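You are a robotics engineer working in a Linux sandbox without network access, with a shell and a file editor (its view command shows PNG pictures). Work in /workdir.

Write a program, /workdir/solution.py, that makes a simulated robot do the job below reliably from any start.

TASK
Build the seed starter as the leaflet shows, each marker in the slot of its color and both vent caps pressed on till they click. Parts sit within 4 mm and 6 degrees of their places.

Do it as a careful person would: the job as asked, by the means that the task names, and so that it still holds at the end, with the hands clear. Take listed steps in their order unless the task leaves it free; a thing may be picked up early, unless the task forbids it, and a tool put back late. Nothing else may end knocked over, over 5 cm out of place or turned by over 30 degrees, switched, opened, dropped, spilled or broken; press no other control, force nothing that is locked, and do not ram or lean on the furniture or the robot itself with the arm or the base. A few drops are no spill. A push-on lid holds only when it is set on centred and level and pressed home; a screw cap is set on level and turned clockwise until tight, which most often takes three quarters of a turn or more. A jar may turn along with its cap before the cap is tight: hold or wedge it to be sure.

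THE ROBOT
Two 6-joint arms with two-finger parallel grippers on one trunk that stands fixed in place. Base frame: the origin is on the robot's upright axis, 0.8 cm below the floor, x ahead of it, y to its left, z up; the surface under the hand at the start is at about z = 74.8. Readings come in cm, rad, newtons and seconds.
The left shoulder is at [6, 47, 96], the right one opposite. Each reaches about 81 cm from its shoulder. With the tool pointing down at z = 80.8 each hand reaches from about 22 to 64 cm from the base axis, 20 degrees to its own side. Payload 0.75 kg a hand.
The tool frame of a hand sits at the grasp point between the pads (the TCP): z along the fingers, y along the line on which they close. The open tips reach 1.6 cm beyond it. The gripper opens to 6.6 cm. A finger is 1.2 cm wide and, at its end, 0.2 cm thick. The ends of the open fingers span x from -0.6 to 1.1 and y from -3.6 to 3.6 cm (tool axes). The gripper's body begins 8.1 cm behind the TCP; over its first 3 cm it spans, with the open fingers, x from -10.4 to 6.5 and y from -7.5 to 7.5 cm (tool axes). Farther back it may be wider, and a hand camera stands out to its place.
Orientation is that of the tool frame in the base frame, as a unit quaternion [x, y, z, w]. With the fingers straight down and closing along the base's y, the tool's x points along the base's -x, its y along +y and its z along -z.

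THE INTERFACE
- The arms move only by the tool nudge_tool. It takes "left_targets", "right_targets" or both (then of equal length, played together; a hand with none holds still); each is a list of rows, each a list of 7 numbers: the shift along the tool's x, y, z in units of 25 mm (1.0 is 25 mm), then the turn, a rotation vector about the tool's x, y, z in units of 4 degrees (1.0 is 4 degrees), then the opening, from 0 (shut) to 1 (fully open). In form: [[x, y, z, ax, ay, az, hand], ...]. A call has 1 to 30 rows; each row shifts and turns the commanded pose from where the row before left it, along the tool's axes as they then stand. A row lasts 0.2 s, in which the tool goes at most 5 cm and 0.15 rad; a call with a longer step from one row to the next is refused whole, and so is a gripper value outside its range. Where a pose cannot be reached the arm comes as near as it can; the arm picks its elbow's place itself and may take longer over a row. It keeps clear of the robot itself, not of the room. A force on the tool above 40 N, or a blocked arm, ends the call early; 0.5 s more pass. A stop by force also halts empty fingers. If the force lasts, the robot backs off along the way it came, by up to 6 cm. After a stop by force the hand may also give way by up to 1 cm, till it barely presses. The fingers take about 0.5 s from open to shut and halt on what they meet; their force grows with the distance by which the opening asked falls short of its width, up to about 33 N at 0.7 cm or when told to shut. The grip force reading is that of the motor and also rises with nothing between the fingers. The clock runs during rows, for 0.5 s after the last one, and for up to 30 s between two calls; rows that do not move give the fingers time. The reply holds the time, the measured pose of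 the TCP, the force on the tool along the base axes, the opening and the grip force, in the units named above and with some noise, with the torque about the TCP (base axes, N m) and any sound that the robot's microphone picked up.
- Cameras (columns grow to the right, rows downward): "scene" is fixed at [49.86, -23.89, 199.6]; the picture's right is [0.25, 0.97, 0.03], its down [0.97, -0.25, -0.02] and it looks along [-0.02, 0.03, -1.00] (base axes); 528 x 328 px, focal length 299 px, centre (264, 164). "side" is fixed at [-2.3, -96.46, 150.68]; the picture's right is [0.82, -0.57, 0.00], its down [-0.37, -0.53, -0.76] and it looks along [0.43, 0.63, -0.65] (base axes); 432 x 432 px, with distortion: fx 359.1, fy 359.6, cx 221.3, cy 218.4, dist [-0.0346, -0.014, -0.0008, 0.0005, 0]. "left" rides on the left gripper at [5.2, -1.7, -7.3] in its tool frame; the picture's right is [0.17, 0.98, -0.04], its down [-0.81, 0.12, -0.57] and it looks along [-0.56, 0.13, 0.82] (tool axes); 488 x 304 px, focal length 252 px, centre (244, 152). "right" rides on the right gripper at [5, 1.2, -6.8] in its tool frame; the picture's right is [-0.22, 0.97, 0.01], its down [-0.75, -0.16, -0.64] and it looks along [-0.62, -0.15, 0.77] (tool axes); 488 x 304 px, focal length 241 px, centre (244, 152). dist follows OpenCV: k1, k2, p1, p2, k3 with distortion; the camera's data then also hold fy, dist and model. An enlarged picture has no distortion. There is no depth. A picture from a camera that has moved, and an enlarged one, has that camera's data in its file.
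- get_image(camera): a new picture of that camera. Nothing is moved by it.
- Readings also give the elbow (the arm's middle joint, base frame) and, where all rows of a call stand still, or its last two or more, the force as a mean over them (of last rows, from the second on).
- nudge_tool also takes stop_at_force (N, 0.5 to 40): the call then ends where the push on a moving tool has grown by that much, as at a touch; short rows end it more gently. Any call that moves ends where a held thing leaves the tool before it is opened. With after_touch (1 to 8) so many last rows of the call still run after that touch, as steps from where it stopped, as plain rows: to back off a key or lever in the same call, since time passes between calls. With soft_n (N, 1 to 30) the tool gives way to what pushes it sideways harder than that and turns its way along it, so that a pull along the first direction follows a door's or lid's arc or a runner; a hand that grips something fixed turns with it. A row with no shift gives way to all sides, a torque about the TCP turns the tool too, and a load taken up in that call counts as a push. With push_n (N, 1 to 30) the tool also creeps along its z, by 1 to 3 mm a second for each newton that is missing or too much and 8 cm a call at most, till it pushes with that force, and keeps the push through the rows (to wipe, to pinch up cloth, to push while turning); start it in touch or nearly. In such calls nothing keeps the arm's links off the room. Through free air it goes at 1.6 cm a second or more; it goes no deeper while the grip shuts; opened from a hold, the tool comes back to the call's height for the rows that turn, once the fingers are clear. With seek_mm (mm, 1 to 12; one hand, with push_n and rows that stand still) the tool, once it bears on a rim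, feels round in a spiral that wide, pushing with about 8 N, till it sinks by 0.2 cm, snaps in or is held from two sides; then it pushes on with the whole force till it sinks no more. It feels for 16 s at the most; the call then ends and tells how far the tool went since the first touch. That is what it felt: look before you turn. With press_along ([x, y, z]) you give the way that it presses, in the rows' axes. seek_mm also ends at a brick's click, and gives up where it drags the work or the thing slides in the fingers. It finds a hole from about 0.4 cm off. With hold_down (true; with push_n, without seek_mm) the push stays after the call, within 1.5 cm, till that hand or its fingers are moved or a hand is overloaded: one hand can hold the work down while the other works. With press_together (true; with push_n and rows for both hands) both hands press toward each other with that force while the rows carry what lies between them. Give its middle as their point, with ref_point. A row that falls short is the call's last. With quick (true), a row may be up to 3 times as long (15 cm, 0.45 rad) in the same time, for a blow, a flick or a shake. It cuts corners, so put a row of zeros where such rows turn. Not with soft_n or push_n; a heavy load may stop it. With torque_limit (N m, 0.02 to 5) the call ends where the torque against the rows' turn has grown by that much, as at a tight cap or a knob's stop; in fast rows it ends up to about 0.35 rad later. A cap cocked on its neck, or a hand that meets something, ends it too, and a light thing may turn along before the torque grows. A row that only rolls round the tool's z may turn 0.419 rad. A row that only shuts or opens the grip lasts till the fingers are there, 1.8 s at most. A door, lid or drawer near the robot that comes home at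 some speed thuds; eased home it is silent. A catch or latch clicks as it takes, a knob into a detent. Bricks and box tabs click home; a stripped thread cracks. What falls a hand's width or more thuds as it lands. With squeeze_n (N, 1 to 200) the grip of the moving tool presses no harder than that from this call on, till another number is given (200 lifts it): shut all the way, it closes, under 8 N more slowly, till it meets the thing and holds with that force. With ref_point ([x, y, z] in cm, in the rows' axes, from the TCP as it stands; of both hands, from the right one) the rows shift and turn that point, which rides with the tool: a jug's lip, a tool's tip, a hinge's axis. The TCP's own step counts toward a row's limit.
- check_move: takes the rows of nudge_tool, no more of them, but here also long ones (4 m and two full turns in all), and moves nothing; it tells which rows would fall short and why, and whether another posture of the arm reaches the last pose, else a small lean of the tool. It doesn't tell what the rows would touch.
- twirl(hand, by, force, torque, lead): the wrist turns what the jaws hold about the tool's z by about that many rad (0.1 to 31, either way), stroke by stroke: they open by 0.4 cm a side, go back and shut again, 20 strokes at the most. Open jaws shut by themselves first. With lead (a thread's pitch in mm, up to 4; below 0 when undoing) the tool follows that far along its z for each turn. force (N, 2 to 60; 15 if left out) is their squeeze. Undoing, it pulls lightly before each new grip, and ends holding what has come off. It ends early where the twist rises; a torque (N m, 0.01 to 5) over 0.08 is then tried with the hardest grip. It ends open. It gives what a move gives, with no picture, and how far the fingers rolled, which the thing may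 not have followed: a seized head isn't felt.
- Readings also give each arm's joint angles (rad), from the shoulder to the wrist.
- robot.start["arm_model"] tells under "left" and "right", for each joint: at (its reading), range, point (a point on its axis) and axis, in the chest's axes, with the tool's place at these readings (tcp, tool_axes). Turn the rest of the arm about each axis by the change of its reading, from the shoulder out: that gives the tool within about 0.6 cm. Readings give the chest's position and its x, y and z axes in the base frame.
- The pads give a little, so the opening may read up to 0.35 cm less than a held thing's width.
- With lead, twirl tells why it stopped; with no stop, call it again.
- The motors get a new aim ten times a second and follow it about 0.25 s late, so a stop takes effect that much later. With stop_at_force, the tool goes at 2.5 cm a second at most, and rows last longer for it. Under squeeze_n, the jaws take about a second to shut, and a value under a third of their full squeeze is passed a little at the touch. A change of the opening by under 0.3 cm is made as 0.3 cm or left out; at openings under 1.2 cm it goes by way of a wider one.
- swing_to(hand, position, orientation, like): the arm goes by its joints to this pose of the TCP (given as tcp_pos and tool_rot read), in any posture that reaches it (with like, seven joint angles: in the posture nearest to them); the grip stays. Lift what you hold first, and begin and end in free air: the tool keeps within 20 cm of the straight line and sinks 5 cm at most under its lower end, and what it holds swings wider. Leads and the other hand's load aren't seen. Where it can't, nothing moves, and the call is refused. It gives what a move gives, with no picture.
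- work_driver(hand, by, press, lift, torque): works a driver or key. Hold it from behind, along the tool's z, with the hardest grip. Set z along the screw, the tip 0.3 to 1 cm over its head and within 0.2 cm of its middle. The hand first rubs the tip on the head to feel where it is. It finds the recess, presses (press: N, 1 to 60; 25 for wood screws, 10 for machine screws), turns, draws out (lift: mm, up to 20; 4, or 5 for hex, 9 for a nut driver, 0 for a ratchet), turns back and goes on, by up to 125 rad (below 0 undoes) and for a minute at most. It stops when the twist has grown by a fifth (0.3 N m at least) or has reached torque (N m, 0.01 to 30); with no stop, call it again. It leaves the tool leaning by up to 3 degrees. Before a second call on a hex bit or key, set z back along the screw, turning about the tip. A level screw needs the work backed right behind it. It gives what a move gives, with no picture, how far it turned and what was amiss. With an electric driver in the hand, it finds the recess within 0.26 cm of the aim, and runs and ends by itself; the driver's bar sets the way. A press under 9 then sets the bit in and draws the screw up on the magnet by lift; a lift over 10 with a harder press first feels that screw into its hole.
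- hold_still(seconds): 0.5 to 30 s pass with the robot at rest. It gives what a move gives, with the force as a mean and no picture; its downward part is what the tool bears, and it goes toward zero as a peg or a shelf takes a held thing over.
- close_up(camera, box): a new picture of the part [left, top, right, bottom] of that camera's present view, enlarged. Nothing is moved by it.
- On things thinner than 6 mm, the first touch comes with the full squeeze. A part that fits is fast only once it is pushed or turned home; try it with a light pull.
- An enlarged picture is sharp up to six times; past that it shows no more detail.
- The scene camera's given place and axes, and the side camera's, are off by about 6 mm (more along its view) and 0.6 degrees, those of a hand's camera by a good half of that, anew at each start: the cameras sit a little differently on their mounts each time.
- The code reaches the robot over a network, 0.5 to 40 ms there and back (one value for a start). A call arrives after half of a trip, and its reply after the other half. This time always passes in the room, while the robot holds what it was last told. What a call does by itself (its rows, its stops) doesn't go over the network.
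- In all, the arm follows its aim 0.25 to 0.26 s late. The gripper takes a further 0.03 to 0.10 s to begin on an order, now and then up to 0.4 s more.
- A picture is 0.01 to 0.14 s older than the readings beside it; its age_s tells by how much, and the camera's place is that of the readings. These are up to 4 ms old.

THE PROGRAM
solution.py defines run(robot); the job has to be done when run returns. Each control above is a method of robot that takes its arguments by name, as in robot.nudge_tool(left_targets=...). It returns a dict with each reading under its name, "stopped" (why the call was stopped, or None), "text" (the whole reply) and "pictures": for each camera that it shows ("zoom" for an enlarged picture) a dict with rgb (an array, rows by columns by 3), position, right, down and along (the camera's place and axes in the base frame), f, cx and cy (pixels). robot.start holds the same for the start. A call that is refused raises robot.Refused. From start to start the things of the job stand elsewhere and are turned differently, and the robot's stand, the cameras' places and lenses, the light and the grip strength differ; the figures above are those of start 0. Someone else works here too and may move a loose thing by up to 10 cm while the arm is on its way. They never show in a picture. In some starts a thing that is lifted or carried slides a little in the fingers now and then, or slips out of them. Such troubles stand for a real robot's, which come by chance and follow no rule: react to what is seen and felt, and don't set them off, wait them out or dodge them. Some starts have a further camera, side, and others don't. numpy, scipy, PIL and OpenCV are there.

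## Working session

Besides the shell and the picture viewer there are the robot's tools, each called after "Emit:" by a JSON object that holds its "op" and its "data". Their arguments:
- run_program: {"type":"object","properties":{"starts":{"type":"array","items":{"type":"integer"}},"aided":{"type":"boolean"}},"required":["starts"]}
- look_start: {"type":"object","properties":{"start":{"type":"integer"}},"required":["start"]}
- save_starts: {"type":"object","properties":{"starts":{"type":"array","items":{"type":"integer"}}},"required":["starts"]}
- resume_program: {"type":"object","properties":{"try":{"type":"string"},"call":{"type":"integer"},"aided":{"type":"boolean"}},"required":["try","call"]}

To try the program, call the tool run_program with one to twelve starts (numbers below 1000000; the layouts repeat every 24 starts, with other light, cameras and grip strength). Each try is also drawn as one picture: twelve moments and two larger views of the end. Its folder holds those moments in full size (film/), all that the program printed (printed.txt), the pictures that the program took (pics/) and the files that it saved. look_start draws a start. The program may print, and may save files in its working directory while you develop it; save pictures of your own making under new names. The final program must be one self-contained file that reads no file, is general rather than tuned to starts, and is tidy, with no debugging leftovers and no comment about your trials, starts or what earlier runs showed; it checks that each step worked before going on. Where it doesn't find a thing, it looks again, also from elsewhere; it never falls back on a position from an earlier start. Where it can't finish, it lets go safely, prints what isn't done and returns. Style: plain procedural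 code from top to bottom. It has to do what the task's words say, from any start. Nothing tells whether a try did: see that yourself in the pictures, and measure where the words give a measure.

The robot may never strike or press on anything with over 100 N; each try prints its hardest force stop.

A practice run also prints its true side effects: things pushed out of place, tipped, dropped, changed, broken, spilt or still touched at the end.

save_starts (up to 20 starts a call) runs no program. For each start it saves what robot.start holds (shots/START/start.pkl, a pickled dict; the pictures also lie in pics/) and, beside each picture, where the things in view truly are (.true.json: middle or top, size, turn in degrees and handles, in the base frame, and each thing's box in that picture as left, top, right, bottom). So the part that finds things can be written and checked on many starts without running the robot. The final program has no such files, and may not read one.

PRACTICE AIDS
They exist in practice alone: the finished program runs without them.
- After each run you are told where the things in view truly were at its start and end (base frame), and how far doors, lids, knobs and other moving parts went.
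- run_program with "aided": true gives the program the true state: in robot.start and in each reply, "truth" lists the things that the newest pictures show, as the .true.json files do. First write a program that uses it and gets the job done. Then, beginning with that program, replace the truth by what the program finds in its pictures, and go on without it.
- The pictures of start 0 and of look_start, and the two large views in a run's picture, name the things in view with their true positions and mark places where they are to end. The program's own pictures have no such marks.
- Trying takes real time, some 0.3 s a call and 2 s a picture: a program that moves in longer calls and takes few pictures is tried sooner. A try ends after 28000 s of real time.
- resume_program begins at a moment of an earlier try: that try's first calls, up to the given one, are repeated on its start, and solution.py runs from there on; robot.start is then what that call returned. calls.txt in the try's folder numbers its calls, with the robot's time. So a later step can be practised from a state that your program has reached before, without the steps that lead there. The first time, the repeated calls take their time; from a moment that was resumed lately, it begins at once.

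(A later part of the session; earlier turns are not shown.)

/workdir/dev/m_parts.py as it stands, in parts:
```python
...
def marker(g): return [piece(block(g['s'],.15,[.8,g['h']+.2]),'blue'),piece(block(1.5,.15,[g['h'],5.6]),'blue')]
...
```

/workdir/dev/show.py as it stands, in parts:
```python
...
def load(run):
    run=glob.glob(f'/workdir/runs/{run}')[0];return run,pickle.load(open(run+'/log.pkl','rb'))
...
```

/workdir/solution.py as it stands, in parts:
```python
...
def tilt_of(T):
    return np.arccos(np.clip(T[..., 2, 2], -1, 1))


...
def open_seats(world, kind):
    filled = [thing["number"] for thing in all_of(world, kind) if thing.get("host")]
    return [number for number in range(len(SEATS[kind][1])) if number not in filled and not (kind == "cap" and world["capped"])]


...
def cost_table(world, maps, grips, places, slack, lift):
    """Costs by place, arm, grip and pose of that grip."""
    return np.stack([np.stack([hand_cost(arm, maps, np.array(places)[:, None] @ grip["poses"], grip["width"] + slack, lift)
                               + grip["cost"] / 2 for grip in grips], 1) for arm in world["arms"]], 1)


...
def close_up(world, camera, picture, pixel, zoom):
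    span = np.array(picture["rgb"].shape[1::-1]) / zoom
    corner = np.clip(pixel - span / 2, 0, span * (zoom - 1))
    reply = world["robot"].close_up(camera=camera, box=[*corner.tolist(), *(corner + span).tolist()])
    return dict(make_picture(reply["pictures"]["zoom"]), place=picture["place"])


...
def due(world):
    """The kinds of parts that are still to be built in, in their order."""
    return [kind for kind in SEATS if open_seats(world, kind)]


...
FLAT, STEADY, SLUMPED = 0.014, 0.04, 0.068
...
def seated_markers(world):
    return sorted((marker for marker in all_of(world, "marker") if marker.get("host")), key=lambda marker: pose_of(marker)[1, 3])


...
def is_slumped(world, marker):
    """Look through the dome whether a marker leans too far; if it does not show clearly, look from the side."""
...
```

```bash
cd /workdir && ./ed <<'E'
ed('j', 'FLAT, STEADY, SLUMPED = 0.014, 0.04, 0.068', 'FLAT, STEADY, SLUMPED = 0.027, 0.04, 0.068',
 'FINGERTIP = np.array([0.3, 0.0, 1.6])', 'FINGERTIP = np.array([0.3, 0.0, 1.6])\nDOME_LIFTS = 14',
 '    if not plan:\n        return False\n    arm = plan["arm"]\n    for attempt', '    marker["out of reach"] = not plan\n    if not plan:\n        return False\n    arm = plan["arm"]\n    for attempt',
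 '0.3, -0.25)', '0.3, -0.22)',
 '(8, 4, 0, 0)', '(4, 2, 0, 0)',
 ('def finish(world):', '        world.update(capped=True'), '''def finish(world):
    """While a marker of the finished build has slumped, set the dome aside and build it in again. Gives a marker that is still slumped, or None."""
    for attempt in range(DOME_LIFTS + 1):
        slumped = None if due(world) else next((marker for marker in seated_markers(world) if is_slumped(world, marker)), None)
        if not slumped or slumped["out of reach"] or attempt == DOME_LIFTS:
            return slumped
''')
ed('y', '    slumped = []\n', '    slumped = None\n',
 ('    faults = [f', '    print("Not done'), '''    faults = [f"the {slumped['colour']} marker leans"] if slumped else [f"{len(open_seats(world, kind))} x {kind} not built in" for kind in due(world)]
''')
ed('e', '''        for row, thing in enumerate(things):
            start = cost_table(world, height_maps''', '''        if kind == "marker":
            steep = [tilt_of(grip["poses"][0]) > 2.5 for grip in grips]
            total += 8 * ~np.isfinite(ends[..., steep]).any((2, 3)).all(1)
        for row, thing in enumerate(things):
            start = cost_table(world, height_maps''')
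E
./mk; python3 -c "import ast;ast.parse(open('solution.py').read())"; cat dev/cyc.py; cat src/z_log.py | head -120
```

```text
"""cyc.py RUN... : marker cycle in brief"""
import sys;sys.path.insert(0,'/workdir/dev')
from show import *
NM=['tomato','squash','basil','carrot','radish','aster'];V=os.environ.get('V')
for r in sys.argv[1:]:
    run,L=load(r.replace('_','_start'));S=['-']*6;st={}
    for i,c in enumerate(L['log'],1):
        for x in c.get('r',{}).get('truth') or []:
            if x['name'].endswith('marker'):S[NM.index(x['name'].split()[0])]=str(min(int(x['tilt']),9))
        st[i]=''.join(S)
    o=r+':';last='------';mode=None;n=0
    for l in open(run+'/trace.txt'):
        w=l.split()
        if len(w)<2 or not w[0].isdigit():continue
        t=None;i=int(w[0])
        if w[1]=='PICK' and w[2] in('dome','cap'):t=(' pushes %d'%n if n else '')+'\n %d %s%s w%s'%(i,w[2],'>'*(w[-1]=='None'),w[-3]);n=0
        elif w[1]=='lean' and w[2]=='face':n+=1
        elif w[1]=='lean' and w[2]=='veil':s=np.array(w[4:]+[0],int);t=' '+w[3][0]+'SuUuS'[s.argmax()%5]+('%d'%s.max())*int(s.max()<75)
        elif w[1]=='lean' and w[2]=='step':t=''.join(' '+x for x in w[3:]) if V else ' '+w[-1][:-1]
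        elif w[1]=='lean' and w[2]=='dropped':t=' drop@'+''.join(w[3:4])
        elif w[1] in('felt','down') and 'dome' in o:t=' '+w[1]
        elif 'heard' in l and 'dome' in o:t=' '+re.findall(r'heard: ([^|\n]*)',l)[0]
        elif 'FAILED' in l:t=' '+w[1]+'!'
        elif w[1]=='END':t=' END %d %ss'%(i,w[3])
        if t is not None:
            if st.get(i,last)!=last:last=st[i];t=' <%s>'%last+t if '\n' in t else t+' <%s>'%last
            o+=t
    print(o)


import pickle as _pickle, time as _time, traceback as _tb, sys as _sys
np.set_printoptions(precision=2, suppress=True, linewidth=200)
_G = {}
class _Logged:
    def __init__(s, robot):
        s.r = robot; s.start = dict(robot.start, **_G.get('start', {})); s.Refused = robot.Refused; s.log = []; s.notes = []; s.fits = []; s.lines = []; s.worlds = []
    def __getattr__(s, name):
        def f(**kw):
            t = _time.time()
            try: r = getattr(s.r, name)(**kw)
            except s.Refused as e:
                s.log.append(dict(name=name, kw=kw, refused=str(e))); _say('REFUSED', e); raise
            rec = {k: v for k, v in r.items() if k != 'pictures'}
            rec['pictures'] = {c: {a: b for a, b in p.items() if a != 'rgb'} for c, p in r.get('pictures', {}).items()}
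            s.log.append(dict(name=name, kw=kw, r=rec, dt=_time.time() - t))
            for p in r.get('pictures', {}).values(): p['id'] = len(s.log)
            if name == 'nudge_tool':
                odd = [l for l in r['text'].split('\n') if not l.startswith(('clock', 'left_', 'right_', 'chest', 'left joints', 'right joints', 'stops so'))]
                if odd: _say('  TEXT', ' | '.join(odd).replace('tool went since the first touch', '').replace('stopped in row ', 'stop ').replace(' and bears again, or is held from two sides', '')[:200])
            return r
        return f
def _say(*a):
    L = _G['L']; L.lines.append('%d %s' % (len(L.log), ' '.join(('%.2f' % x) if isinstance(x, (float, np.floating)) else ' '.join(str(x).split()).replace('[ ', '[').replace(' ]', ']') if isinstance(x, np.ndarray) else str(x) for x in a)))
def _wrap(name):
    def deco(g):
        if name in globals():
            f = globals()[name]
            globals()[name] = lambda *a, **k: g(f, *a, **k)
    return deco
@_wrap('make_picture')
def _(f, data): return dict(f(data), id=data.get('id'))
@_wrap('locate')
def _(f, pictures, shape, T, *a, **k):
    r = f(pictures, shape, T, *a, **k)
    if pictures[0].get('id'):
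        who = _sys._getframe(2).f_code.co_name; L = _G['L']
        if _G.get('quiet'): return r
        L.fits.append(dict(who=who, at=len(L.log), pics=[dict(id=p['id'], place=p['place'], screens=list(p['screens'])) for p in pictures], shape=shape, T=T, a=a, k=k, r=r))
        d = twist(inv(T) @ r['pose'])
        if who not in ('inspect_load', '<genexpr>', 'gapes'): _say('    fit#%d' % (len(L.fits) - 1), who, r['share'], r['count'], d[:3], np.degrees(d[3:]).round(1))
    return r
for _n in ('locate_best', 'locate_marker'):
    @_wrap(_n)
    def _(f, p, shape, T, *a, **k):
        _G['quiet'] = 1; r = f(p, shape, T, *a, **k); _G['quiet'] = 0; who = _sys._getframe(2).f_code.co_name.replace('<genexpr>', 'confirm'); L = _G['L']; d = twist(inv(T) @ r['pose'])
        L.fits.append(dict(who=who, at=len(L.log), pics=[dict(id=p['id'], place=p['place'], screens=list(p['screens']))], shape=shape, T=T, a=a, k=k, r=r))
        _say('    fit#%d' % (len(L.fits) - 1), who, r['share'], r['count'], d[:3], np.degrees(d[3:]).round(1)); return r
@_wrap('inspect_load')
def _(f, world, arm, *a, **kw):
    h = arm['hold']; n = len(_G['L'].fits); r = f(world, arm, *a, **kw); d = twist(inv(h) @ arm['hold']); F = _G['L'].fits
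    k = min(range(n, len(F)), key=lambda k: abs(F[k]['r']['pose'] - tool_at(arm) @ arm['hold']).sum())
    _say('    fit#%d' % k, 'load' if k == n else 'SLID', F[k]['r']['share'], F[k]['r']['count'], d[:3], np.degrees(d[3:]).round(1)); return r
def _snap(world):
    w = {k: v for k, v in world.items() if k not in ('robot', 'scene', 'room', 'top', 'paints')}
    w['arms'] = [{k: v for k, v in a.items() if k not in ('robot', 'view')} for a in world['arms']]; w['eye'] = world['scene']['place']
    _G['L'].worlds.append((len(_G['L'].log), _pickle.dumps(w)))
def _name(t): return t.get('colour', t['kind'])
@_wrap('survey')
def _(f, world, *a):
    old = {id(t): (t, pose_of(t)[:3, 3].copy()) for t in world['things']}
    f(world, *a); _snap(world)
    new = [_name(t) + '(%.0f,%.0f%s)' % (*pose_of(t)[:2, 3], ' lying' * int(tilt_of(pose_of(t)) > .5)) for t in world['things'] if not any(_name(o) == _name(t) and size(p - pose_of(t)[:3, 3]) < .7 for o, p in old.values())]
    _say('SURVEY', len(world['things']), *(new if old else []), *['%s z%.1f t%.2f' % (_name(t), t['pose'][2, 3] - world['table'], tilt_of(t['pose'])) for t in world['things'] if t.get('fallen')])
@_wrap('least_squares')
def _(f, *a, **k):
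    r = f(*a, **k); _G['ls'] = r; return r
@_wrap('get_bearings')
def _(f, world):
    _G['world'] = world
    r = f(world); n = len(world['errors'])
    _say('CAL table', world['table'], 'scale %.4f' % world['scale'], 'prior', size(world['errors']), 'tool', world['errors'][13:16], world['errors'][32:35], 'res', size(_G['ls'].fun[n:].reshape(-1, 6)).round().astype(int))
    return r
@_wrap('pick')
def _(f, world, plan):
    t = plan['thing']; _snap(world)
    _say('PICK', _name(t), plan['arm']['side'], pose_of(t)[:2, 3].round(), 'lean', np.pi - tilt_of(plan['grip']), 'w', plan['width'], 'to', plan.get('number'))
    r = f(world, plan); _say(' picked' if r else ' PICK FAILED', 'width', plan['arm']['width']); return r
@_wrap('look_around')
def _(f, world, kind):
    n = len(_G['L'].log); f(world, kind)
    if len(_G['L'].log) > n: _snap(world); _say('AROUND', kind, *['%s %s %.2f' % (_name(t), t['pose'][:3, 3].round(1), t.get('score', 0)) for t in loose(world, kind)])
_DROPS = {}
@_wrap('send')
def _(f, arm, aims, **k):
    t = arm['load']
    if t and _DROPS.get(t['kind']) and len(aims) > 11 and _sys._getframe(3).f_code.co_name == 'cross_over' and not t.get('was') and arm['width'] > .4:
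        t['was'] = 1
        if _DROPS[t['kind']].pop(0):
            n = int(np.random.default_rng().integers(5, len(aims) - 4)); f(arm, aims[:n]); _say('DROP', t['kind'], (tool_at(arm) @ arm['hold'])[:3, 3].round())
            arm['opening'] = min(6.6, arm['gauge'] + 1); f(arm, aims[n:n + 3]); arm['opening'] = 0; f(arm, [arm['aim']] * 4); return False
    r = f(arm, aims, **k); _G['L'].log[-1].update(aim=aims[-1], q=arm['q']); return r
for _n in ('place', 'set_down', 'slide', 'press_home'):
    @_wrap(_n)
    def _(f, *a, _n=_n):
        r = f(*a); _say(' ' + _n, 'ok' if r else 'FAILED'); return r
_run = run
def run(robot):
    L = _G['L'] = _Logged(robot); t0 = _time.time()
    try:
        _run(L)
        w = _G['world']; look_down(w, w['arms'][0], pose_of(all_of(w, 'reservoir')[0])[:3, 3] + 8 * UP)
    except Exception:
        _say(_tb.format_exc()[-900:]); print(_tb.format_exc()[-120:])
    finally:
        _say('END real %.0f cpu %.0f' % (_time.time() - t0, _time.process_time()))
        if 'world' in _G: _snap(_G['world'])
        st = dict(L.start); st['pictures'] = {c: dict(p) for c, p in st['pictures'].items()}
        _pickle.dump(dict(log=L.log, notes=L.notes, fits=L.fits, worlds=L.worlds, start=st), open('log.pkl', 'wb'))
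        open('trace.txt', 'w').write('\n'.join(L.lines) + '\n')
```

Emit:
{"op": "run_program", "data": {"starts": [129,130,131,132,133,134]}}

```text
start 129: the program ran to its end; ended at 2448 s after 1981 calls; force stops 0; side effects: none; picture: runs/093_start129/film.png
truly, at the start (base frame, cm): water reservoir middle [47.6, 3.0, 76.3], turned -86.0 degrees; deck leg middle [56.2, -13.7, 77.4], turned 132.0 degrees; deck leg middle [37.0, -15.0, 77.4], turned 42.0 degrees; deck leg middle [35.8, -41.0, 77.4], turned -75.0 degrees; deck leg middle [65.5, -13.5, 77.4], turned -98.0 degrees; pot deck middle [50.6, 46.3, 76.1], turned 88.0 degrees; sown pot middle [29.9, 34.6, 77.9], turned -52.0 degrees; tomato marker middle [43.7, -32.3, 78.4], turned -89.0 degrees; sown pot middle [64.4, 23.1, 77.9], turned 136.0 degrees; squash marker middle [43.6, -19.5, 78.4], turned -89.0 degrees; sown pot middle [31.8, 18.8, 77.9], turned 7.0 degrees; basil marker middle [43.5, -40.8, 78.4], turned -89.0 degrees; sown pot middle [43.8, 24.6, 77.9], turned 79.0 degrees; carrot marker middle [43.6, -23.7, 78.4], turned -89.0 degrees; sown pot middle [66.1, 2.4, 77.9], turned 167.0 degrees; radish marker middle [43.5, -36.6, 78.4], turned -89.0 degrees
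truly, at the end (base frame, cm): water reservoir middle [40.6, -0.5, 76.3], turned -97.0 degrees; deck leg middle [38.3, 10.9, 77.8], turned 157.0 degrees; deck leg middle [35.6, -10.9, 77.8], turned 39.0 degrees; deck leg middle [42.9, -11.8, 77.8], turned -158.0 degrees; deck leg middle [45.6, 10.0, 77.8], turned -63.0 degrees; pot deck middle [40.7, -0.5, 80.5], turned 83.0 degrees; sown pot middle [43.4, -7.7, 78.3], turned -160.0 degrees; tomato marker middle [32.5, -6.4, 82.6], turned -97.0 degrees; sown pot middle [44.2, -0.8, 78.3], turned 127.0 degrees; squash marker middle [33.4, 0.4, 82.6], turned -97.0 degrees; sown pot middle [45.3, 5.9, 78.3], turned -17.0 degrees; basil marker middle [34.2, 7.3, 82.6], turned 84.0 degrees; sown pot middle [37.1, -0.1, 78.3], turned 92.0 degrees; carrot marker middle [47.1, -8.3, 82.6], turned -100.0 degrees; sown pot middle [36.2, -6.8, 78.3], turned 163.0 degrees; radish marker middle [47.9, -1.4, 82.6], turned 82.0 degrees
The seed starter is built.

start 130: the program ran to its end; ended at 1715 s after 1265 calls; force stops 0; side effects: none; picture: runs/093_start130/film.png
truly, at the start (base frame, cm): water reservoir middle [53.7, -4.3, 75.9], turned 5.0 degrees; deck leg middle [28.1, -4.4, 77.0], turned 173.0 degrees; deck leg middle [46.1, -35.0, 77.0], turned -37.0 degrees; deck leg middle [58.5, -19.6, 77.0], turned -146.0 degrees; deck leg middle [43.4, -42.3, 77.0], turned -15.0 degrees; pot deck middle [58.5, 38.0, 75.7], turned -114.0 degrees; sown pot middle [41.1, 45.4, 77.5], turned -17.0 degrees; tomato marker middle [35.0, -34.9, 78.0], turned -89.0 degrees; sown pot middle [35.8, 20.8, 77.5], turned 112.0 degrees; squash marker middle [34.8, -22.7, 78.0], turned -89.0 degrees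; sown pot middle [50.7, 10.8, 77.5], turned 56.0 degrees; basil marker middle [34.9, -43.0, 78.0], turned -89.0 degrees; sown pot middle [35.7, 33.2, 77.5], turned 33.0 degrees; carrot marker middle [34.9, -26.7, 78.0], turned -89.0 degrees; sown pot middle [35.4, 10.6, 77.5], turned -76.0 degrees; radish marker middle [34.8, -38.9, 78.0], turned -89.0 degrees
truly, at the end (base frame, cm): water reservoir middle [38.4, -4.5, 75.9], turned 10.0 degrees; deck leg middle [28.7, -9.8, 77.4], turned 145.0 degrees; deck leg middle [27.5, -2.9, 77.4], turned 19.0 degrees; deck leg middle [48.1, 0.8, 77.4], turned -126.0 degrees; deck leg middle [49.3, -6.1, 77.4], turned -35.0 degrees; pot deck middle [38.5, -4.5, 80.0], turned -170.0 degrees; sown pot middle [31.5, -2.3, 77.9], turned -53.0 degrees; tomato marker middle [46.2, -10.4, 81.9], turned -170.0 degrees; sown pot middle [44.5, 0.0, 77.9], turned 91.0 degrees; squash marker middle [39.7, -11.4, 81.9], turned -174.0 degrees; sown pot middle [39.1, -8.1, 77.9], turned 55.0 degrees; basil marker middle [33.2, -12.6, 81.9], turned -170.0 degrees; sown pot middle [38.0, -1.1, 77.9], turned 1.0 degrees; carrot marker middle [43.8, 3.5, 81.9], turned -172.0 degrees; sown pot middle [45.7, -6.9, 77.9], turned -76.0 degrees; radish marker middle [37.3, 2.4, 81.9], turned -173.0 degrees
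The seed starter is built.

start 131: the program ran to its end; ended at 1526 s after 1167 calls; force stops 0; side effects: none; picture: runs/093_start131/film.png
truly, at the start (base frame, cm): water reservoir middle [44.3, -4.0, 75.5], turned 3.0 degrees; deck leg middle [48.6, -23.9, 76.5], turned 99.0 degrees; deck leg middle [64.3, 2.8, 76.5], turned 52.0 degrees; deck leg middle [46.3, -30.0, 76.5], turned 64.0 degrees; deck leg middle [46.8, -37.7, 76.5], turned -124.0 degrees; pot deck middle [53.4, 34.8, 75.3], turned 112.0 degrees; sown pot middle [29.5, 16.3, 77.0], turned -175.0 degrees; tomato marker middle [37.9, -23.7, 77.5], turned -82.0 degrees; sown pot middle [39.0, 17.4, 77.0], turned -45.0 degrees; squash marker middle [37.3, -19.7, 77.5], turned -82.0 degrees; sown pot middle [39.4, 35.5, 77.0], turned 154.0 degrees; basil marker middle [39.9, -39.5, 77.5], turned -82.0 degrees; sown pot middle [28.9, 29.8, 77.0], turned 49.0 degrees; carrot marker middle [39.3, -35.5, 77.5], turned 98.0 degrees; sown pot middle [41.2, 29.2, 77.0], turned -70.0 degrees; radish marker middle [39.0, -31.6, 77.5], turned 98.0 degrees
truly, at the end (base frame, cm): water reservoir middle [39.8, -1.2, 75.5], turned 49.0 degrees; deck leg middle [35.6, -11.2, 76.9], turned 102.0 degrees; deck leg middle [44.0, 8.8, 76.9], turned 150.0 degrees; deck leg middle [30.5, -6.6, 76.9], turned 81.0 degrees; deck leg middle [49.1, 4.2, 76.9], turned -49.0 degrees; pot deck middle [39.9, -1.1, 79.5], turned 48.0 degrees; sown pot middle [37.2, 1.1, 77.4], turned -177.0 degrees; tomato marker middle [30.5, -1.4, 81.4], turned -131.0 degrees; sown pot middle [46.8, 1.3, 77.4], turned -53.0 degrees; squash marker middle [34.8, 3.4, 81.4], turned -132.0 degrees; sown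 pot middle [33.0, -3.6, 77.4], turned 172.0 degrees; basil marker middle [39.1, 8.2, 81.4], turned -131.0 degrees; sown pot middle [41.8, 6.0, 77.4], turned 21.0 degrees; carrot marker middle [40.7, -10.5, 81.4], turned 49.0 degrees; sown pot middle [42.5, -3.6, 77.4], turned -69.0 degrees; radish marker middle [45.0, -5.7, 81.4], turned 52.0 degrees
The seed starter is built.

start 132: the program ran to its end; ended at 2064 s after 1808 calls; force stops 0; side effects: none; picture: runs/093_start132/film.png
truly, at the start (base frame, cm): water reservoir middle [43.6, 2.5, 75.3], turned 78.0 degrees; deck leg middle [57.3, 0.3, 76.4], turned 120.0 degrees; deck leg middle [22.7, -40.8, 76.4], turned 55.0 degrees; deck leg middle [26.4, -6.7, 76.4], turned 32.0 degrees; deck leg middle [35.2, -15.2, 76.4], turned 79.0 degrees; pot deck middle [69.5, 40.8, 75.2], turned -92.0 degrees; sown pot middle [49.2, 31.6, 76.9], turned -20.0 degrees; tomato marker middle [27.0, -25.6, 77.4], turned -101.0 degrees; sown pot middle [51.0, 43.1, 76.9], turned 33.0 degrees; squash marker middle [29.3, -13.6, 77.4], turned -101.0 degrees; sown pot middle [52.3, 18.8, 76.9], turned 134.0 degrees; basil marker middle [25.2, -33.6, 77.4], turned -101.0 degrees; sown pot middle [36.4, 27.0, 76.9], turned -125.0 degrees; carrot marker middle [28.6, -17.6, 77.4], turned -101.0 degrees; sown pot middle [45.6, 21.4, 76.9], turned 49.0 degrees; radish marker middle [26.0, -29.6, 77.4], turned -101.0 degrees
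truly, at the end (base frame, cm): water reservoir middle [40.5, 1.1, 75.3], turned 45.0 degrees; deck leg middle [50.4, 6.0, 76.8], turned 125.0 degrees; deck leg middle [30.7, -3.9, 76.8], turned -35.0 degrees; deck leg middle [45.5, 10.9, 76.8], turned 19.0 degrees; deck leg middle [35.6, -8.8, 76.8], turned 91.0 degrees; pot deck middle [40.7, 1.1, 79.4], turned -135.0 degrees; sown pot middle [38.1, 3.6, 77.3], turned -18.0 degrees; tomato marker middle [50.3, 0.8, 81.4], turned -134.0 degrees; sown pot middle [47.6, 3.3, 77.3], turned 36.0 degrees; squash marker middle [45.6, -3.8, 81.4], turned -136.0 degrees; sown pot middle [38.4, -5.9, 77.3], turned 90.0 degrees; basil marker middle [41.0, -8.5, 81.4], turned 43.0 degrees; sown pot middle [33.5, -1.1, 77.3], turned -168.0 degrees; carrot marker middle [40.4, 10.6, 81.4], turned 44.0 degrees; sown pot middle [43.1, -1.3, 77.3], turned 3.0 degrees; radish marker middle [35.7, 5.9, 81.4], turned -135.0 degrees
The seed starter is built.

start 133: the program ran to its end; ended at 1456 s after 1208 calls; force stops 0; side effects: none; picture: runs/093_start133/film.png
truly, at the start (base frame, cm): water reservoir middle [41.1, -14.9, 74.7], turned -106.0 degrees; deck leg middle [23.4, -32.4, 75.7], turned 53.0 degrees; deck leg middle [23.6, -35.8, 75.7], turned -65.0 degrees; deck leg middle [54.9, -16.7, 75.7], turned -100.0 degrees; deck leg middle [56.6, -19.5, 75.7], turned -71.0 degrees; pot deck middle [64.0, 17.3, 74.5], turned 108.0 degrees; sown pot middle [43.3, 10.4, 76.2], turned -73.0 degrees; tomato marker middle [28.1, -40.6, 76.6], turned -97.0 degrees; sown pot middle [40.2, 30.2, 76.2], turned 10.0 degrees; squash marker middle [29.5, -28.8, 76.6], turned -97.0 degrees; sown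 pot middle [35.8, 17.2, 76.2], turned 19.0 degrees; basil marker middle [26.9, -48.4, 76.6], turned -97.0 degrees; sown pot middle [61.6, -12.8, 76.2], turned -80.0 degrees; carrot marker middle [29.1, -32.8, 76.6], turned -97.0 degrees; sown pot middle [32.3, 5.9, 76.2], turned -119.0 degrees; radish marker middle [27.3, -44.5, 76.6], turned -97.0 degrees
truly, at the end (base frame, cm): water reservoir middle [33.9, -12.0, 74.7], turned -101.0 degrees; deck leg middle [35.2, -22.6, 76.1], turned 15.0 degrees; deck leg middle [28.6, -21.2, 76.1], turned -130.0 degrees; deck leg middle [32.6, -1.4, 76.1], turned -82.0 degrees; deck leg middle [39.2, -2.7, 76.1], turned -97.0 degrees; pot deck middle [34.0, -11.9, 78.6], turned 79.0 degrees; sown pot middle [30.6, -11.2, 76.5], turned -66.0 degrees; tomato marker middle [26.1, -16.8, 80.5], turned -104.0 degrees; sown pot middle [29.4, -17.4, 76.5], turned -65.0 degrees; squash marker middle [27.3, -10.6, 80.5], turned -103.0 degrees; sown pot middle [31.8, -4.9, 76.5], turned 6.0 degrees; basil marker middle [28.6, -4.3, 80.5], turned 79.0 degrees; sown pot middle [36.1, -18.7, 76.5], turned -91.0 degrees; carrot marker middle [39.3, -19.5, 80.5], turned -98.0 degrees; sown pot middle [37.4, -12.6, 76.5], turned -163.0 degrees; radish marker middle [40.6, -13.2, 80.5], turned -99.0 degrees
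The seed starter is built.

start 134: the program ran to its end; ended at 1499 s after 1186 calls; force stops 0; side effects: none; picture: runs/093_start134/film.png
truly, at the start (base frame, cm): water reservoir middle [45.9, -15.8, 75.7], turned -108.0 degrees; deck leg middle [28.1, -35.1, 76.8], turned -130.0 degrees; deck leg middle [45.5, -35.9, 76.8], turned -46.0 degrees; deck leg middle [55.5, -36.8, 76.8], turned 128.0 degrees; deck leg middle [31.6, -12.5, 76.8], turned 128.0 degrees; pot deck middle [61.3, 12.9, 75.5], turned -104.0 degrees; sown pot middle [42.7, 8.3, 77.3], turned 96.0 degrees; tomato marker middle [34.1, -43.4, 77.8], turned -114.0 degrees; sown pot middle [40.0, 22.2, 77.3], turned -98.0 degrees; squash marker middle [39.4, -31.7, 77.8], turned -114.0 degrees; sown pot middle [40.8, 33.0, 77.3], turned -75.0 degrees; basil marker middle [30.6, -51.3, 77.8], turned -114.0 degrees; sown pot middle [60.4, 34.0, 77.3], turned 77.0 degrees; carrot marker middle [37.6, -35.6, 77.8], turned -114.0 degrees; sown pot middle [41.9, 15.7, 77.3], turned -113.0 degrees; radish marker middle [32.4, -47.3, 77.8], turned -114.0 degrees
truly, at the end (base frame, cm): water reservoir middle [38.8, -9.1, 75.7], turned -109.0 degrees; deck leg middle [38.6, -20.7, 77.2], turned -136.0 degrees; deck leg middle [39.0, 2.6, 77.2], turned 44.0 degrees; deck leg middle [45.9, 0.1, 77.2], turned -176.0 degrees; deck leg middle [31.7, -18.2, 77.2], turned 133.0 degrees; pot deck middle [38.9, -9.0, 80.0], turned -109.0 degrees; sown pot middle [40.2, -16.9, 77.7], turned 44.0 degrees; tomato marker middle [48.2, -4.9, 82.0], turned -109.0 degrees; sown pot middle [38.0, -1.1, 77.7], turned -118.0 degrees; squash marker middle [45.9, -11.4, 82.0],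 turned -106.0 degrees; sown pot middle [42.5, -10.2, 77.7], turned -118.0 degrees; basil marker middle [43.6, -18.0, 82.0], turned -109.0 degrees; sown pot middle [33.1, -14.2, 77.7], turned 26.0 degrees; carrot marker middle [34.4, 0.0, 82.0], turned -109.0 degrees; sown pot middle [44.8, -3.6, 77.7], turned -118.0 degrees; radish marker middle [32.0, -6.5, 82.0], turned -108.0 degrees
The seed starter is built.
```

```bash
cd /workdir; python3 dev/cyc.py 093_129 093_130 093_131 093_132 093_133 093_134; ./s 093; ls runs/093_start129 runs/093_start129/film | head -40
```

```text
093_129:
 75 cap> w3.16 pushes 7
 911 dome> w2.24
 937 dome w1.53 felt
 984 cap w3.16 down snap
 1022 cap w3.16 felt snap oS
 1066 dome> w4.38 pushes 13
 1407 dome w4.38 129 108 108 UP place! pushes 2
 1561 dome w4.38 121 120 121 113 108 UP 129 101 UP 121 114 100 96 82 UP place! pushes 2
 1749 dome w4.38 108 108 UP 116 103 UP place!
 1861 dome w4.38 128 128 107 97 100 UP 109 97 98 69 61 57 36 27 18 15 15 15 14 drop@0 oU72 rU pU63 yU bu lU END 1981 2841s
093_130:
 114 cap> w3.02
 133 cap> w3.02 pushes 5
 753 dome w1.46 felt
 795 cap w3.02 down snap
 835 cap w3.02 down snap lS
 872 dome> w4.19 pushes 11
 1157 dome w4.19 127 109 90 84 UP 128 108 98 83 73 62 49 39 27 27 21 drop@0 lU yU72 rU bU pu oU END 1265 2007s
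093_131: pushes 7
 762 dome w1.43 down
 803 cap w2.95 down snap
 840 cap w2.95 down snap oS
 877 dome> w4.09 pushes 5
 1026 dome w4.09 121 118 118 108 107 106 100 UP 123 89 89 UP 126 117 108 78 UP 106 110 94 82 65 61 49 40 16 drop@0 oU pU rU bU54 yU lU END 1167 1737s
093_132: pushes 4
 674 dome w1.46 down
 721 cap w3.02 down snap
 758 cap w3.02 felt snap lS
 801 dome> w4.18 pushes 8
 1020 dome w4.18 125 107 75 65 65 66 63 62 UP 113 114 108 UP 119 73 72 72 71 67 39 38 30 22 22 23 24 drop@0 lS
 1141 dome> w4.18 pushes 17
 1549 dome w4.18 place! pushes 1
 1648 dome w4.18 124 121 106 105 UP 126 123 111 101 UP 120 120 113 103 UP 129 113 106 100 70 69 60 46 41 33 20 21 21 20 20 19 drop@0 lU yU rU bU pU68 oU END 1808 2423s
093_133:
 85 cap> w2.92 pushes 5
 702 dome w1.41 down
 746 cap w2.92 down snap
 781 cap w2.92 down snap oU rU pU yS
 828 dome> w4.06 pushes 9
 1078 dome w4.06 118 101 UP 111 109 95 UP 109 102 UP 121 108 93 82 70 59 41 28 24 drop@0 oU rU pU yU bU lU END 1208 1650s
093_134:
 123 cap> w3.18 pushes 4
 818 dome w1.54 down
 864 cap w3.18 felt snap
 901 cap w3.18 down snap lU bS
 939 dome> w4.41 pushes 3
 1056 dome w4.41 110 97 UP 128 117 104 UP 117 107 91 UP 129 114 96 89 78 58 53 40 22 20 drop@0 lU bU yU pU rU oU END 1186 1738s
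129: |21 |21 |21 capR> resR> |21 legR. legR.f legR.ff legR. |21 |21 |21 potL> potL> potL>s potL> decL> | decL.f | potR. potL. potLs.s potL.s potL. potL. | bluRss.. pinR. limRs. oraRs. redR. yelR. | domR> | domR..f | capR..p(snap)p capR.f.pp(snap)p domR> |20 domR.ss[place!@1469] |20 domR.[place!@1655] |20 domR.[place!@1823] |20 domR. 2841s The seed starter is built.
130: | | | | legL> capR> capL> resR> | legR. legR. legR.f legR.ff | decL. | potR. potL. potL. potL. potL. potL. | oraR.s. pinR. bluRs. limR. redR. yelR. | domR..f | capR..p(snap)p capL..p(snap)p domR> |20 domR. 2007s The seed starter is built.
131: | | | resL> | legL.f.f.f.f legR.f legR.f legR.f | decL. | potL.s potL.s potL. potL. potL. potL. | limR. bluR. oraR. pinR. redR. yelR.. | domR.. | capR..pp(snap)p capR..p(snap)p domL> |20 domL. 1737s The seed starter is built.
132: | | | resR> | legR.f legR.ff legR.f legL. | decL. | potL. potL. potL.s potL. potL.s potL. | oraRs.. redR. pinR. limR. bluR. yelRs. | domRs.. | capL..p(snap)p capL.f.ppp(snap)p domL>s |20 domL. domL> |20 domL[SLIP@1558][place!@1558] |20 domL. 2423s The seed starter is built.
133: | | | capR> resR> | legR. legR. legR.ff legR.f | decL. | potL.s potLs. potL. potL. potR.s potR. | pinR. limR. redR. bluR. oraR. yelR. | domR.. | capL..p(snap)p capR..pp(snap)p domR> |20 domR. 1650s The seed starter is built.
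134: | | | | legR> capR> resR> | resR> | legR.f legR.f legR.ff legR.ff | decL. | potL. potL.s potL.s potL. potL. potR.s | limRs. redRs.ss. pinR. bluRssss.[unseated@634]s. yelR. oraRss. | domR.. | capR.f.pp(snap)p capR..p(snap)p domR> |20 domR.s 1738s The seed starter is built.
runs/093_start129:
calls.txt
film
film.png
log.pkl
pics
printed.txt
solution.py
trace.txt

runs/093_start129/film:
00_0s.png
01_71s.png
02_113s.png
03_259s.png
04_414s.png
05_577s.png
06_879s.png
07_1140s.png
08_1403s.png
09_1727s.png
10_2017s.png
11_2448s.png
```

```bash
cd /workdir && awk '$1>=1407 && $1<=1470' runs/093_start129/trace.txt | cut -c1-130 | grep -v seat_through | head -50; V=1 python3 dev/cyc.py 093_129 | tail -4 | cut -c1-500; ls runs/093_start129/pics | tail -5
```

```text
1407     fit#1778 spot_host 0.81 258 [-0.05 -0.1 -0.2] [0.1 0.2 -0.2]
1407 PICK dome right [60. -20.] lean 0.38 w 4.38 to 0
1409     fit#1779 spot 0.63 140 [-0.01 0.07 -0.14] [-0.1 0.1 -0.1]
1411     fit#1780 spot 0.73 115 [0.06 0. 0.03] [0.1 -0.1 -0.1]
1414  picked width 4.41
1416     fit#1781 load 0.60 77 [-0. -0.14 0.02] [-0. 0. -0.4]
1418     fit#1783 load 0.57 75 [0. -0. -0.01] [0. 0. -0.1]
1419     fit#1785 recheck 0.43 74 [0.08 -0.38 -0.] [0. -0. 0.1]
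1420     fit#1786 recheck 0.43 272 [-0.02 0.01 0.] [0. -0. -0.]
1422     fit#1787 load 0.67 85 [0. 0.01 0.] [0.1 0. -0.]
1423     fit#1789 recheck 0.48 95 [0.19 -0.37 -0.] [0. -0. 0.1]
1426     fit#1790 load 0.16 22 [-0. -0. 0.] [0. -0. 0.]
1431    pecks 3 bite [0.12 -0.14 -0.35] [-5. -8. -2.]
1434     fit#1793 load 0.18 24 [-0. -0. 0.] [0. -0. 0.]
1437     fit#1796 load 0.20 27 [-0. -0. 0.] [0. -0. 0.]
1439     fit#1799 load 0.19 25 [-0. -0. 0.] [0. -0. 0.]
1441     fit#1802 load 0.21 28 [-0. -0. 0.] [0. -0. 0.]
1443     fit#1805 load 0.18 24 [-0. -0. 0.] [0. -0. 0.]
1445     fit#1808 load 0.22 31 [-0. -0. 0.] [0. -0. 0.]
1447     fit#1811 load 0.21 29 [-0. -0. 0.] [0. -0. 0.]
1449     fit#1815 SLID 0.61 84 [-0. -0. 0.] [0. -0. 0.]
1451     fit#1817 load 0.19 25 [-0. -0. 0.] [0. -0. 0.]
1453     fit#1821 SLID 0.59 81 [-0. -0. 0.] [0. -0. 0.]
1453    lean step [10 0 1 -2 -11 129]
1455     fit#1823 load 0.24 34 [-0. -0. 0.] [0. -0. 0.]
1455    lean step [-1 -2 2 -7 -6 108]
1457     fit#1826 load 0.21 29 [-0. -0. 0.] [0. -0. 0.]
1457    lean step [-3 -4 2 -7 -6 108]
1457    lean step UP]
1461     fit#1829 load 0.22 30 [-0. -0. 0.] [0. -0. 0.]
1464     fit#1832 load 0.20 28 [-0. -0. 0.] [0. -0. 0.]
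1466     fit#1835 load 0.22 31 [-0. -0. 0.] [0. -0. 0.]
1469     fit#1838 load 0.16 22 [-0. -0. 0.] [0. -0. 0.]
1469  place FAILED
 1407 dome w4.38 [10 0 1 -2 -11 129] [-1 -2 2 -7 -6 108] [-3 -4 2 -7 -6 108] UP] place! pushes 2
 1561 dome w4.38 [-13 -9 1 -2 -3 121] [-9 -8 -2 0 -6 120] [-5 -8 -4 0 -8 121] [5 -5 -4 0 -14 113] [11 -4 -2 1 -16 108] UP] [-2 -3 -4 5 6 129] [-12 2 -3 4 10 101] UP] [1 4 -2 6 5 121] [1 5 -3 6 6 114] [3 4 -2 6 5 100] [9 0 0 5 2 96] [20 -10 -1 0 -3 82] UP] place! pushes 2
 1749 dome w4.38 [-5 -11 3 -6 -8 108] [-5 -10 2 -6 -8 108] UP] [2 8 2 3 3 116] [0 15 5 6 4 103] UP] place!
 1861 dome w4.38 [5 1 -1 -5 -4 128] [10 3 -1 -1 -7 128] [6 3 0 -2 -7 107] [4 5 -1 -2 -6 97] [10 -1 -2 -6 -8 100] UP] [-8 15 0 7 6 109] [-8 3 -2 3 6 97] [-1 2 -1 4 3 98] [-7 6 0 4 4 69] [-8 7 1 5 5 61] [1 2 -1 3 2 57] [-1 4 1 3 2 36] [0 -4 -1 1 1 27] [-1 -4 -2 1 0 18] [0 -6 -4 0 -1 15] [1 -8 -2 -1 -2 15] [2 -7 0 2 -3 15] [3 -8 1 1 -3 14] drop@0 oU72 rU pU63 yU bu lU END 1981 2841s
989_right.png
991_right.json
991_right.png
995_right.json
995_right.png
```

```bash
cd /workdir && python3 - <<'E'
import sys;sys.path.insert(0,'dev')
from show import *
run,L=load('093_start129')
for a,b in ((1455,1470),(1640,1656),(1808,1824)):
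    print([(i,c['name'][:2],round(c['r']['right_tcp_pos'][2],2),round(c['r']['right_force'][2])) for i,c in enumerate(L['log'],1) if a<=i<=b and c['name'] in('swing_to','nudge_tool')])
E
awk '$1>=1549 && $1<=1575' runs/093_start132/trace.txt | cut -c1-130 | grep -v -e seat_through -e recheck| head -20
```

```text
[(1456, 'sw', 89.95, 0), (1458, 'nu', 92.22, -1), (1459, 'sw', 92.22, -1), (1460, 'sw', 92.14, -2), (1462, 'sw', 92.18, 0), (1463, 'sw', 91.53, -3), (1465, 'sw', 91.25, -1), (1467, 'nu', 91.25, 0), (1468, 'nu', 95.41, -5), (1470, 'nu', 85.42, 1)]
[(1641, 'sw', 89.71, 1), (1643, 'sw', 89.67, 2), (1645, 'sw', 89.53, 4), (1647, 'nu', 92.44, -2), (1648, 'sw', 92.37, -1), (1649, 'sw', 91.93, 0), (1651, 'sw', 91.97, -1), (1652, 'sw', 91.96, 0), (1653, 'nu', 91.95, 0), (1654, 'nu', 96.54, -5), (1656, 'nu', 84.55, 2)]
[(1809, 'sw', 89.92, 1), (1811, 'sw', 89.77, 1), (1813, 'nu', 92.53, -1), (1814, 'sw', 92.17, -1), (1815, 'sw', 91.88, 0), (1817, 'sw', 91.79, 0), (1818, 'sw', 91.78, 0), (1819, 'sw', 91.58, 0), (1821, 'nu', 91.55, -1), (1822, 'nu', 96.17, -6), (1824, 'nu', 84.82, 1)]
1549     fit#2384 spot_host 0.83 313 [-0. 0.2 -0.25] [-0. -0.2 0.1]
1549 PICK dome left [53. 22.] lean 0.13 w 4.18 to 0
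1551     fit#2385 spot 0.69 161 [0.03 -0.04 -0.14] [-0.2 -0.1 0.]
1553     fit#2386 spot 0.90 198 [0.03 -0. 0.] [-0.1 -0.1 0.1]
1555  picked width 4.20
1557     fit#2387 load 0.79 150 [0. -0.03 0.03] [-0.1 -0. -0.]
1558   TEXT stop 5 (left hand): the held thing left the tool; the commanded pose is now the measured one
1558  place FAILED
1572 SURVEY 20 dome(54,20) dome z0.0 t0.00
1572 STRAIGHT lime r
1575     fit#2390 spot_host 0.76 357 [0. 0.03 -0.03] [0.1 -0.2 0.3]
1575     fit#2398 slot_and_lean 1.00 55 [-0.02 0.03 -0.] [0. 0. -0.]
1575    lean  0.00
1575 STRAIGHT yellow r
```

```bash
cd /workdir && ./ed <<'E'
ed('i', 'gap > expected + 0.5 + (gap > 1.1) or', 'gap > expected + (0.5 if gap < 1.1 else 2.5 if gap < 4.2 else 1.5) or')
E
mkdir -p bak/src15 && cp src/*.py bak/src15/
cat > dev/tilt.py <<'E'
import numpy as np
def run(robot):
    r = robot.get_image(camera="scene"); T = {}
    def take(r):
        for x in r.get("truth") or []:
            T[(x["name"], tuple(x.get("middle", x.get("top"))))] = x
    take(r)
    l, t, rr, b = [x for x in T.values() if "reservoir" in x["name"] or "pot deck" in x["name"]][0]["box"]["scene"] if isinstance(list(T.values())[0].get("box"), dict) else [0, 0, 0, 0]
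    p = r["pictures"]["scene"]
    c = np.array([x for x in T.values() if "reservoir" in x["name"]][0]["middle"]) + [0, 0, 7] - np.array(p["position"])
    u, v = (p["f"] * c @ np.array(p[k]) / (c @ np.array(p["along"])) + p[o] for k, o in (("right", "cx"), ("down", "cy")))
    for du in (-38, 0):
        for dv in (-38, 0):
            take(robot.close_up(camera="scene", box=[int(u + du), int(v + dv), int(u + du + 38), int(v + dv + 38)]))
    print("; ".join("%s %s" % (k[0].split()[0], x.get("tilt")) for k, x in T.items() if "marker" in k[0]), "| others", [x.get("tilt") for k, x in T.items() if "marker" not in k[0]], [x for k, x in T.items() if "dome" in k[0] or "cap" in k[0]])
E
cp dev/tilt.py solution.py; tail -2 runs/093_start133/calls.txt | cut -c1-150
```

```text
1207 1455.7 s nudge_tool
1208 1455.7 s close_up
```

Emit:
{"op": "resume_program", "data": {"try": "093_start133", "call": 1208, "aided": true}}

```text
start 133: the program crashed; ended at 1456 s after 1 calls; force stops 0; side effects: none; picture: runs/094_start133/film.png
truly, at the start (base frame, cm): water reservoir middle [41.1, -14.9, 74.7], turned -106.0 degrees; deck leg middle [23.4, -32.4, 75.7], turned 53.0 degrees; deck leg middle [23.6, -35.8, 75.7], turned -65.0 degrees; deck leg middle [54.9, -16.7, 75.7], turned -100.0 degrees; deck leg middle [56.6, -19.5, 75.7], turned -71.0 degrees; pot deck middle [64.0, 17.3, 74.5], turned 108.0 degrees; sown pot middle [43.3, 10.4, 76.2], turned -73.0 degrees; tomato marker middle [28.1, -40.6, 76.6], turned -97.0 degrees; sown pot middle [40.2, 30.2, 76.2], turned 10.0 degrees; squash marker middle [29.5, -28.8, 76.6], turned -97.0 degrees; sown pot middle [35.8, 17.2, 76.2], turned 19.0 degrees; basil marker middle [26.9, -48.4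, 76.6], turned -97.0 degrees; sown pot middle [61.6, -12.8, 76.2], turned -80.0 degrees; carrot marker middle [29.1, -32.8, 76.6], turned -97.0 degrees; sown pot middle [32.3, 5.9, 76.2], turned -119.0 degrees; radish marker middle [27.3, -44.5, 76.6], turned -97.0 degrees
truly, at the end (base frame, cm): water reservoir middle [33.9, -12.0, 74.7], turned -101.0 degrees; deck leg middle [35.2, -22.6, 76.1], turned 15.0 degrees; deck leg middle [28.6, -21.2, 76.1], turned -130.0 degrees; deck leg middle [32.6, -1.4, 76.1], turned -82.0 degrees; deck leg middle [39.2, -2.7, 76.1], turned -97.0 degrees; pot deck middle [34.0, -11.9, 78.6], turned 79.0 degrees; sown pot middle [30.6, -11.2, 76.5], turned -66.0 degrees; tomato marker middle [26.1, -16.8, 80.5], turned -104.0 degrees; sown pot middle [29.4, -17.4, 76.5], turned -65.0 degrees; squash marker middle [27.3, -10.6, 80.5], turned -103.0 degrees; sown pot middle [31.8, -4.9, 76.5], turned 6.0 degrees; basil marker middle [28.6, -4.3, 80.5], turned 79.0 degrees; sown pot middle [36.1, -18.7, 76.5], turned -91.0 degrees; carrot marker middle [39.3, -19.5, 80.5], turned -98.0 degrees; sown pot middle [37.4, -12.6, 76.5], turned -163.0 degrees; radish marker middle [40.6, -13.2, 80.5], turned -99.0 degrees
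Traceback (most recent call last):
  File "solution.py", line 7, in run
    take(r)
    ~~~~^^^
  File "solution.py", line 6, in take
    T[(x["name"], tuple(x.get("middle", x.get("top"))))] = x
                  ~~~~~^^^^^^^^^^^^^^^^^^^^^^^^^^^^^^^
TypeError: 'NoneType' object is not iterable
```

```bash
cd /workdir && python3 - <<'E'
import json,glob
print(json.load(open(sorted(glob.glob('shots/*/pics/*scene.true.json'))[0]))[0] if glob.glob('shots/*/pics/*scene.true.json') else glob.glob('shots/*')[:3])
E
python3 - <<'E'
import sys;sys.path.insert(0,'/workdir/dev')
from show import *
run,L=load('092_start124')
print([c['r']['truth'][0] for c in L['log'] if c.get('r',{}).get('truth')][0])
E
```

```text
{'name': 'water reservoir', 'centre': [46.0, 5.3, 76.4], 'size': [25.9, 18.9, 3.0], 'yaw': 59.0, 'tilt': 0, 'foot_top_z': [74.9, 77.9]}Traceback (most recent call last):
  File "<stdin>", line 2, in <module>
KeyError: 0
```

```bash
cd /workdir && cat > dev/tilt.py <<'E'
import numpy as np
def run(robot):
    r = robot.get_image(camera="scene"); T = {}
    def take(r):
        for x in r.get("truth") or []:
            T[(x["name"], tuple(x.get("centre") or ()))] = x
    take(r)
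    p = r["pictures"]["scene"]
    c = np.array([x for x in T.values() if "reservoir" in x["name"]][0]["centre"]) + [0, 0, 7] - np.array(p["position"])
    u, v = (p["f"] * c @ np.array(p[k]) / (c @ np.array(p["along"])) + p[o] for k, o in (("right", "cx"), ("down", "cy")))
    for du in (-38, 0):
        for dv in (-38, 0):
            take(robot.close_up(camera="scene", box=[int(u + du), int(v + dv), int(u + du + 38), int(v + dv + 38)]))
    print("; ".join("%s %s" % (k[0].split()[0], x.get("tilt")) for k, x in T.items() if "marker" in k[0]), "| others", [x.get("tilt") for k, x in T.items() if "marker" not in k[0]], [x for k, x in T.items() if "dome" in k[0] or "cap" in k[0]])
E
cp dev/tilt.py solution.py
```

```text
(no output)
```

Emit:
{"op": "resume_program", "data": {"try": "093_start133", "call": 1208, "aided": true}}

```text
start 133: the program ran to its end; ended at 1456 s after 5 calls; force stops 0; side effects: none; picture: runs/095_start133/film.png
truly, at the start (base frame, cm): water reservoir middle [41.1, -14.9, 74.7], turned -106.0 degrees; deck leg middle [23.4, -32.4, 75.7], turned 53.0 degrees; deck leg middle [23.6, -35.8, 75.7], turned -65.0 degrees; deck leg middle [54.9, -16.7, 75.7], turned -100.0 degrees; deck leg middle [56.6, -19.5, 75.7], turned -71.0 degrees; pot deck middle [64.0, 17.3, 74.5], turned 108.0 degrees; sown pot middle [43.3, 10.4, 76.2], turned -73.0 degrees; tomato marker middle [28.1, -40.6, 76.6], turned -97.0 degrees; sown pot middle [40.2, 30.2, 76.2], turned 10.0 degrees; squash marker middle [29.5, -28.8, 76.6], turned -97.0 degrees; sown pot middle [35.8, 17.2, 76.2], turned 19.0 degrees; basil marker middle [26.9, -48.4, 76.6], turned -97.0 degrees; sown pot middle [61.6, -12.8, 76.2], turned -80.0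 degrees; carrot marker middle [29.1, -32.8, 76.6], turned -97.0 degrees; sown pot middle [32.3, 5.9, 76.2], turned -119.0 degrees; radish marker middle [27.3, -44.5, 76.6], turned -97.0 degrees
truly, at the end (base frame, cm): water reservoir middle [33.9, -12.0, 74.7], turned -101.0 degrees; deck leg middle [28.6, -21.2, 76.1], turned -130.0 degrees; pot deck middle [34.0, -11.9, 78.6], turned 79.0 degrees; sown pot middle [30.6, -11.2, 76.5], turned -66.0 degrees; tomato marker middle [26.1, -16.8, 80.5], turned -104.0 degrees; sown pot middle [29.4, -17.4, 76.5], turned -65.0 degrees; squash marker middle [27.3, -10.6, 80.5], turned -103.0 degrees; sown pot middle [31.8, -4.9, 76.5], turned 6.0 degrees; basil marker middle [28.6, -4.3, 80.5], turned 79.0 degrees; sown pot middle [36.1, -18.7, 76.5], turned -91.0 degrees; carrot marker middle [39.3, -19.5, 80.5], turned -98.0 degrees; sown pot middle [37.4, -12.6, 76.5], turned -163.0 degrees; radish marker middle [40.6, -13.2, 80.5], turned -99.0 degrees; sown pot middle [38.6, -6.3, 76.5], turned -105.0 degrees; aster marker middle [41.8, -6.9, 80.5], turned -102.0 degrees; humidity dome middle [34.0, -12.0, 82.3], turned 79.0 degrees
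tomato 0; squash 2; basil 0; carrot 0; radish 0; aster 0 | others [0, 0, 0, 0, 0, 0, 0, 0, 0, 0, 0, 0, 0, 0] [{'name': 'humidity dome', 'centre': [34.0, -12.0, 82.3], 'size': [22.6, 16.0, 8.8], 'yaw': 79.0, 'tilt': 0, 'foot_top_z': [77.8, 86.7]}, {'name': 'vent cap', 'centre': [35.3, -5.1, 85.3], 'size': [2.9, 2.9, 1.3], 'yaw': 151.0, 'tilt': 0, 'foot_top_z': [84.6, 85.9]}]
```

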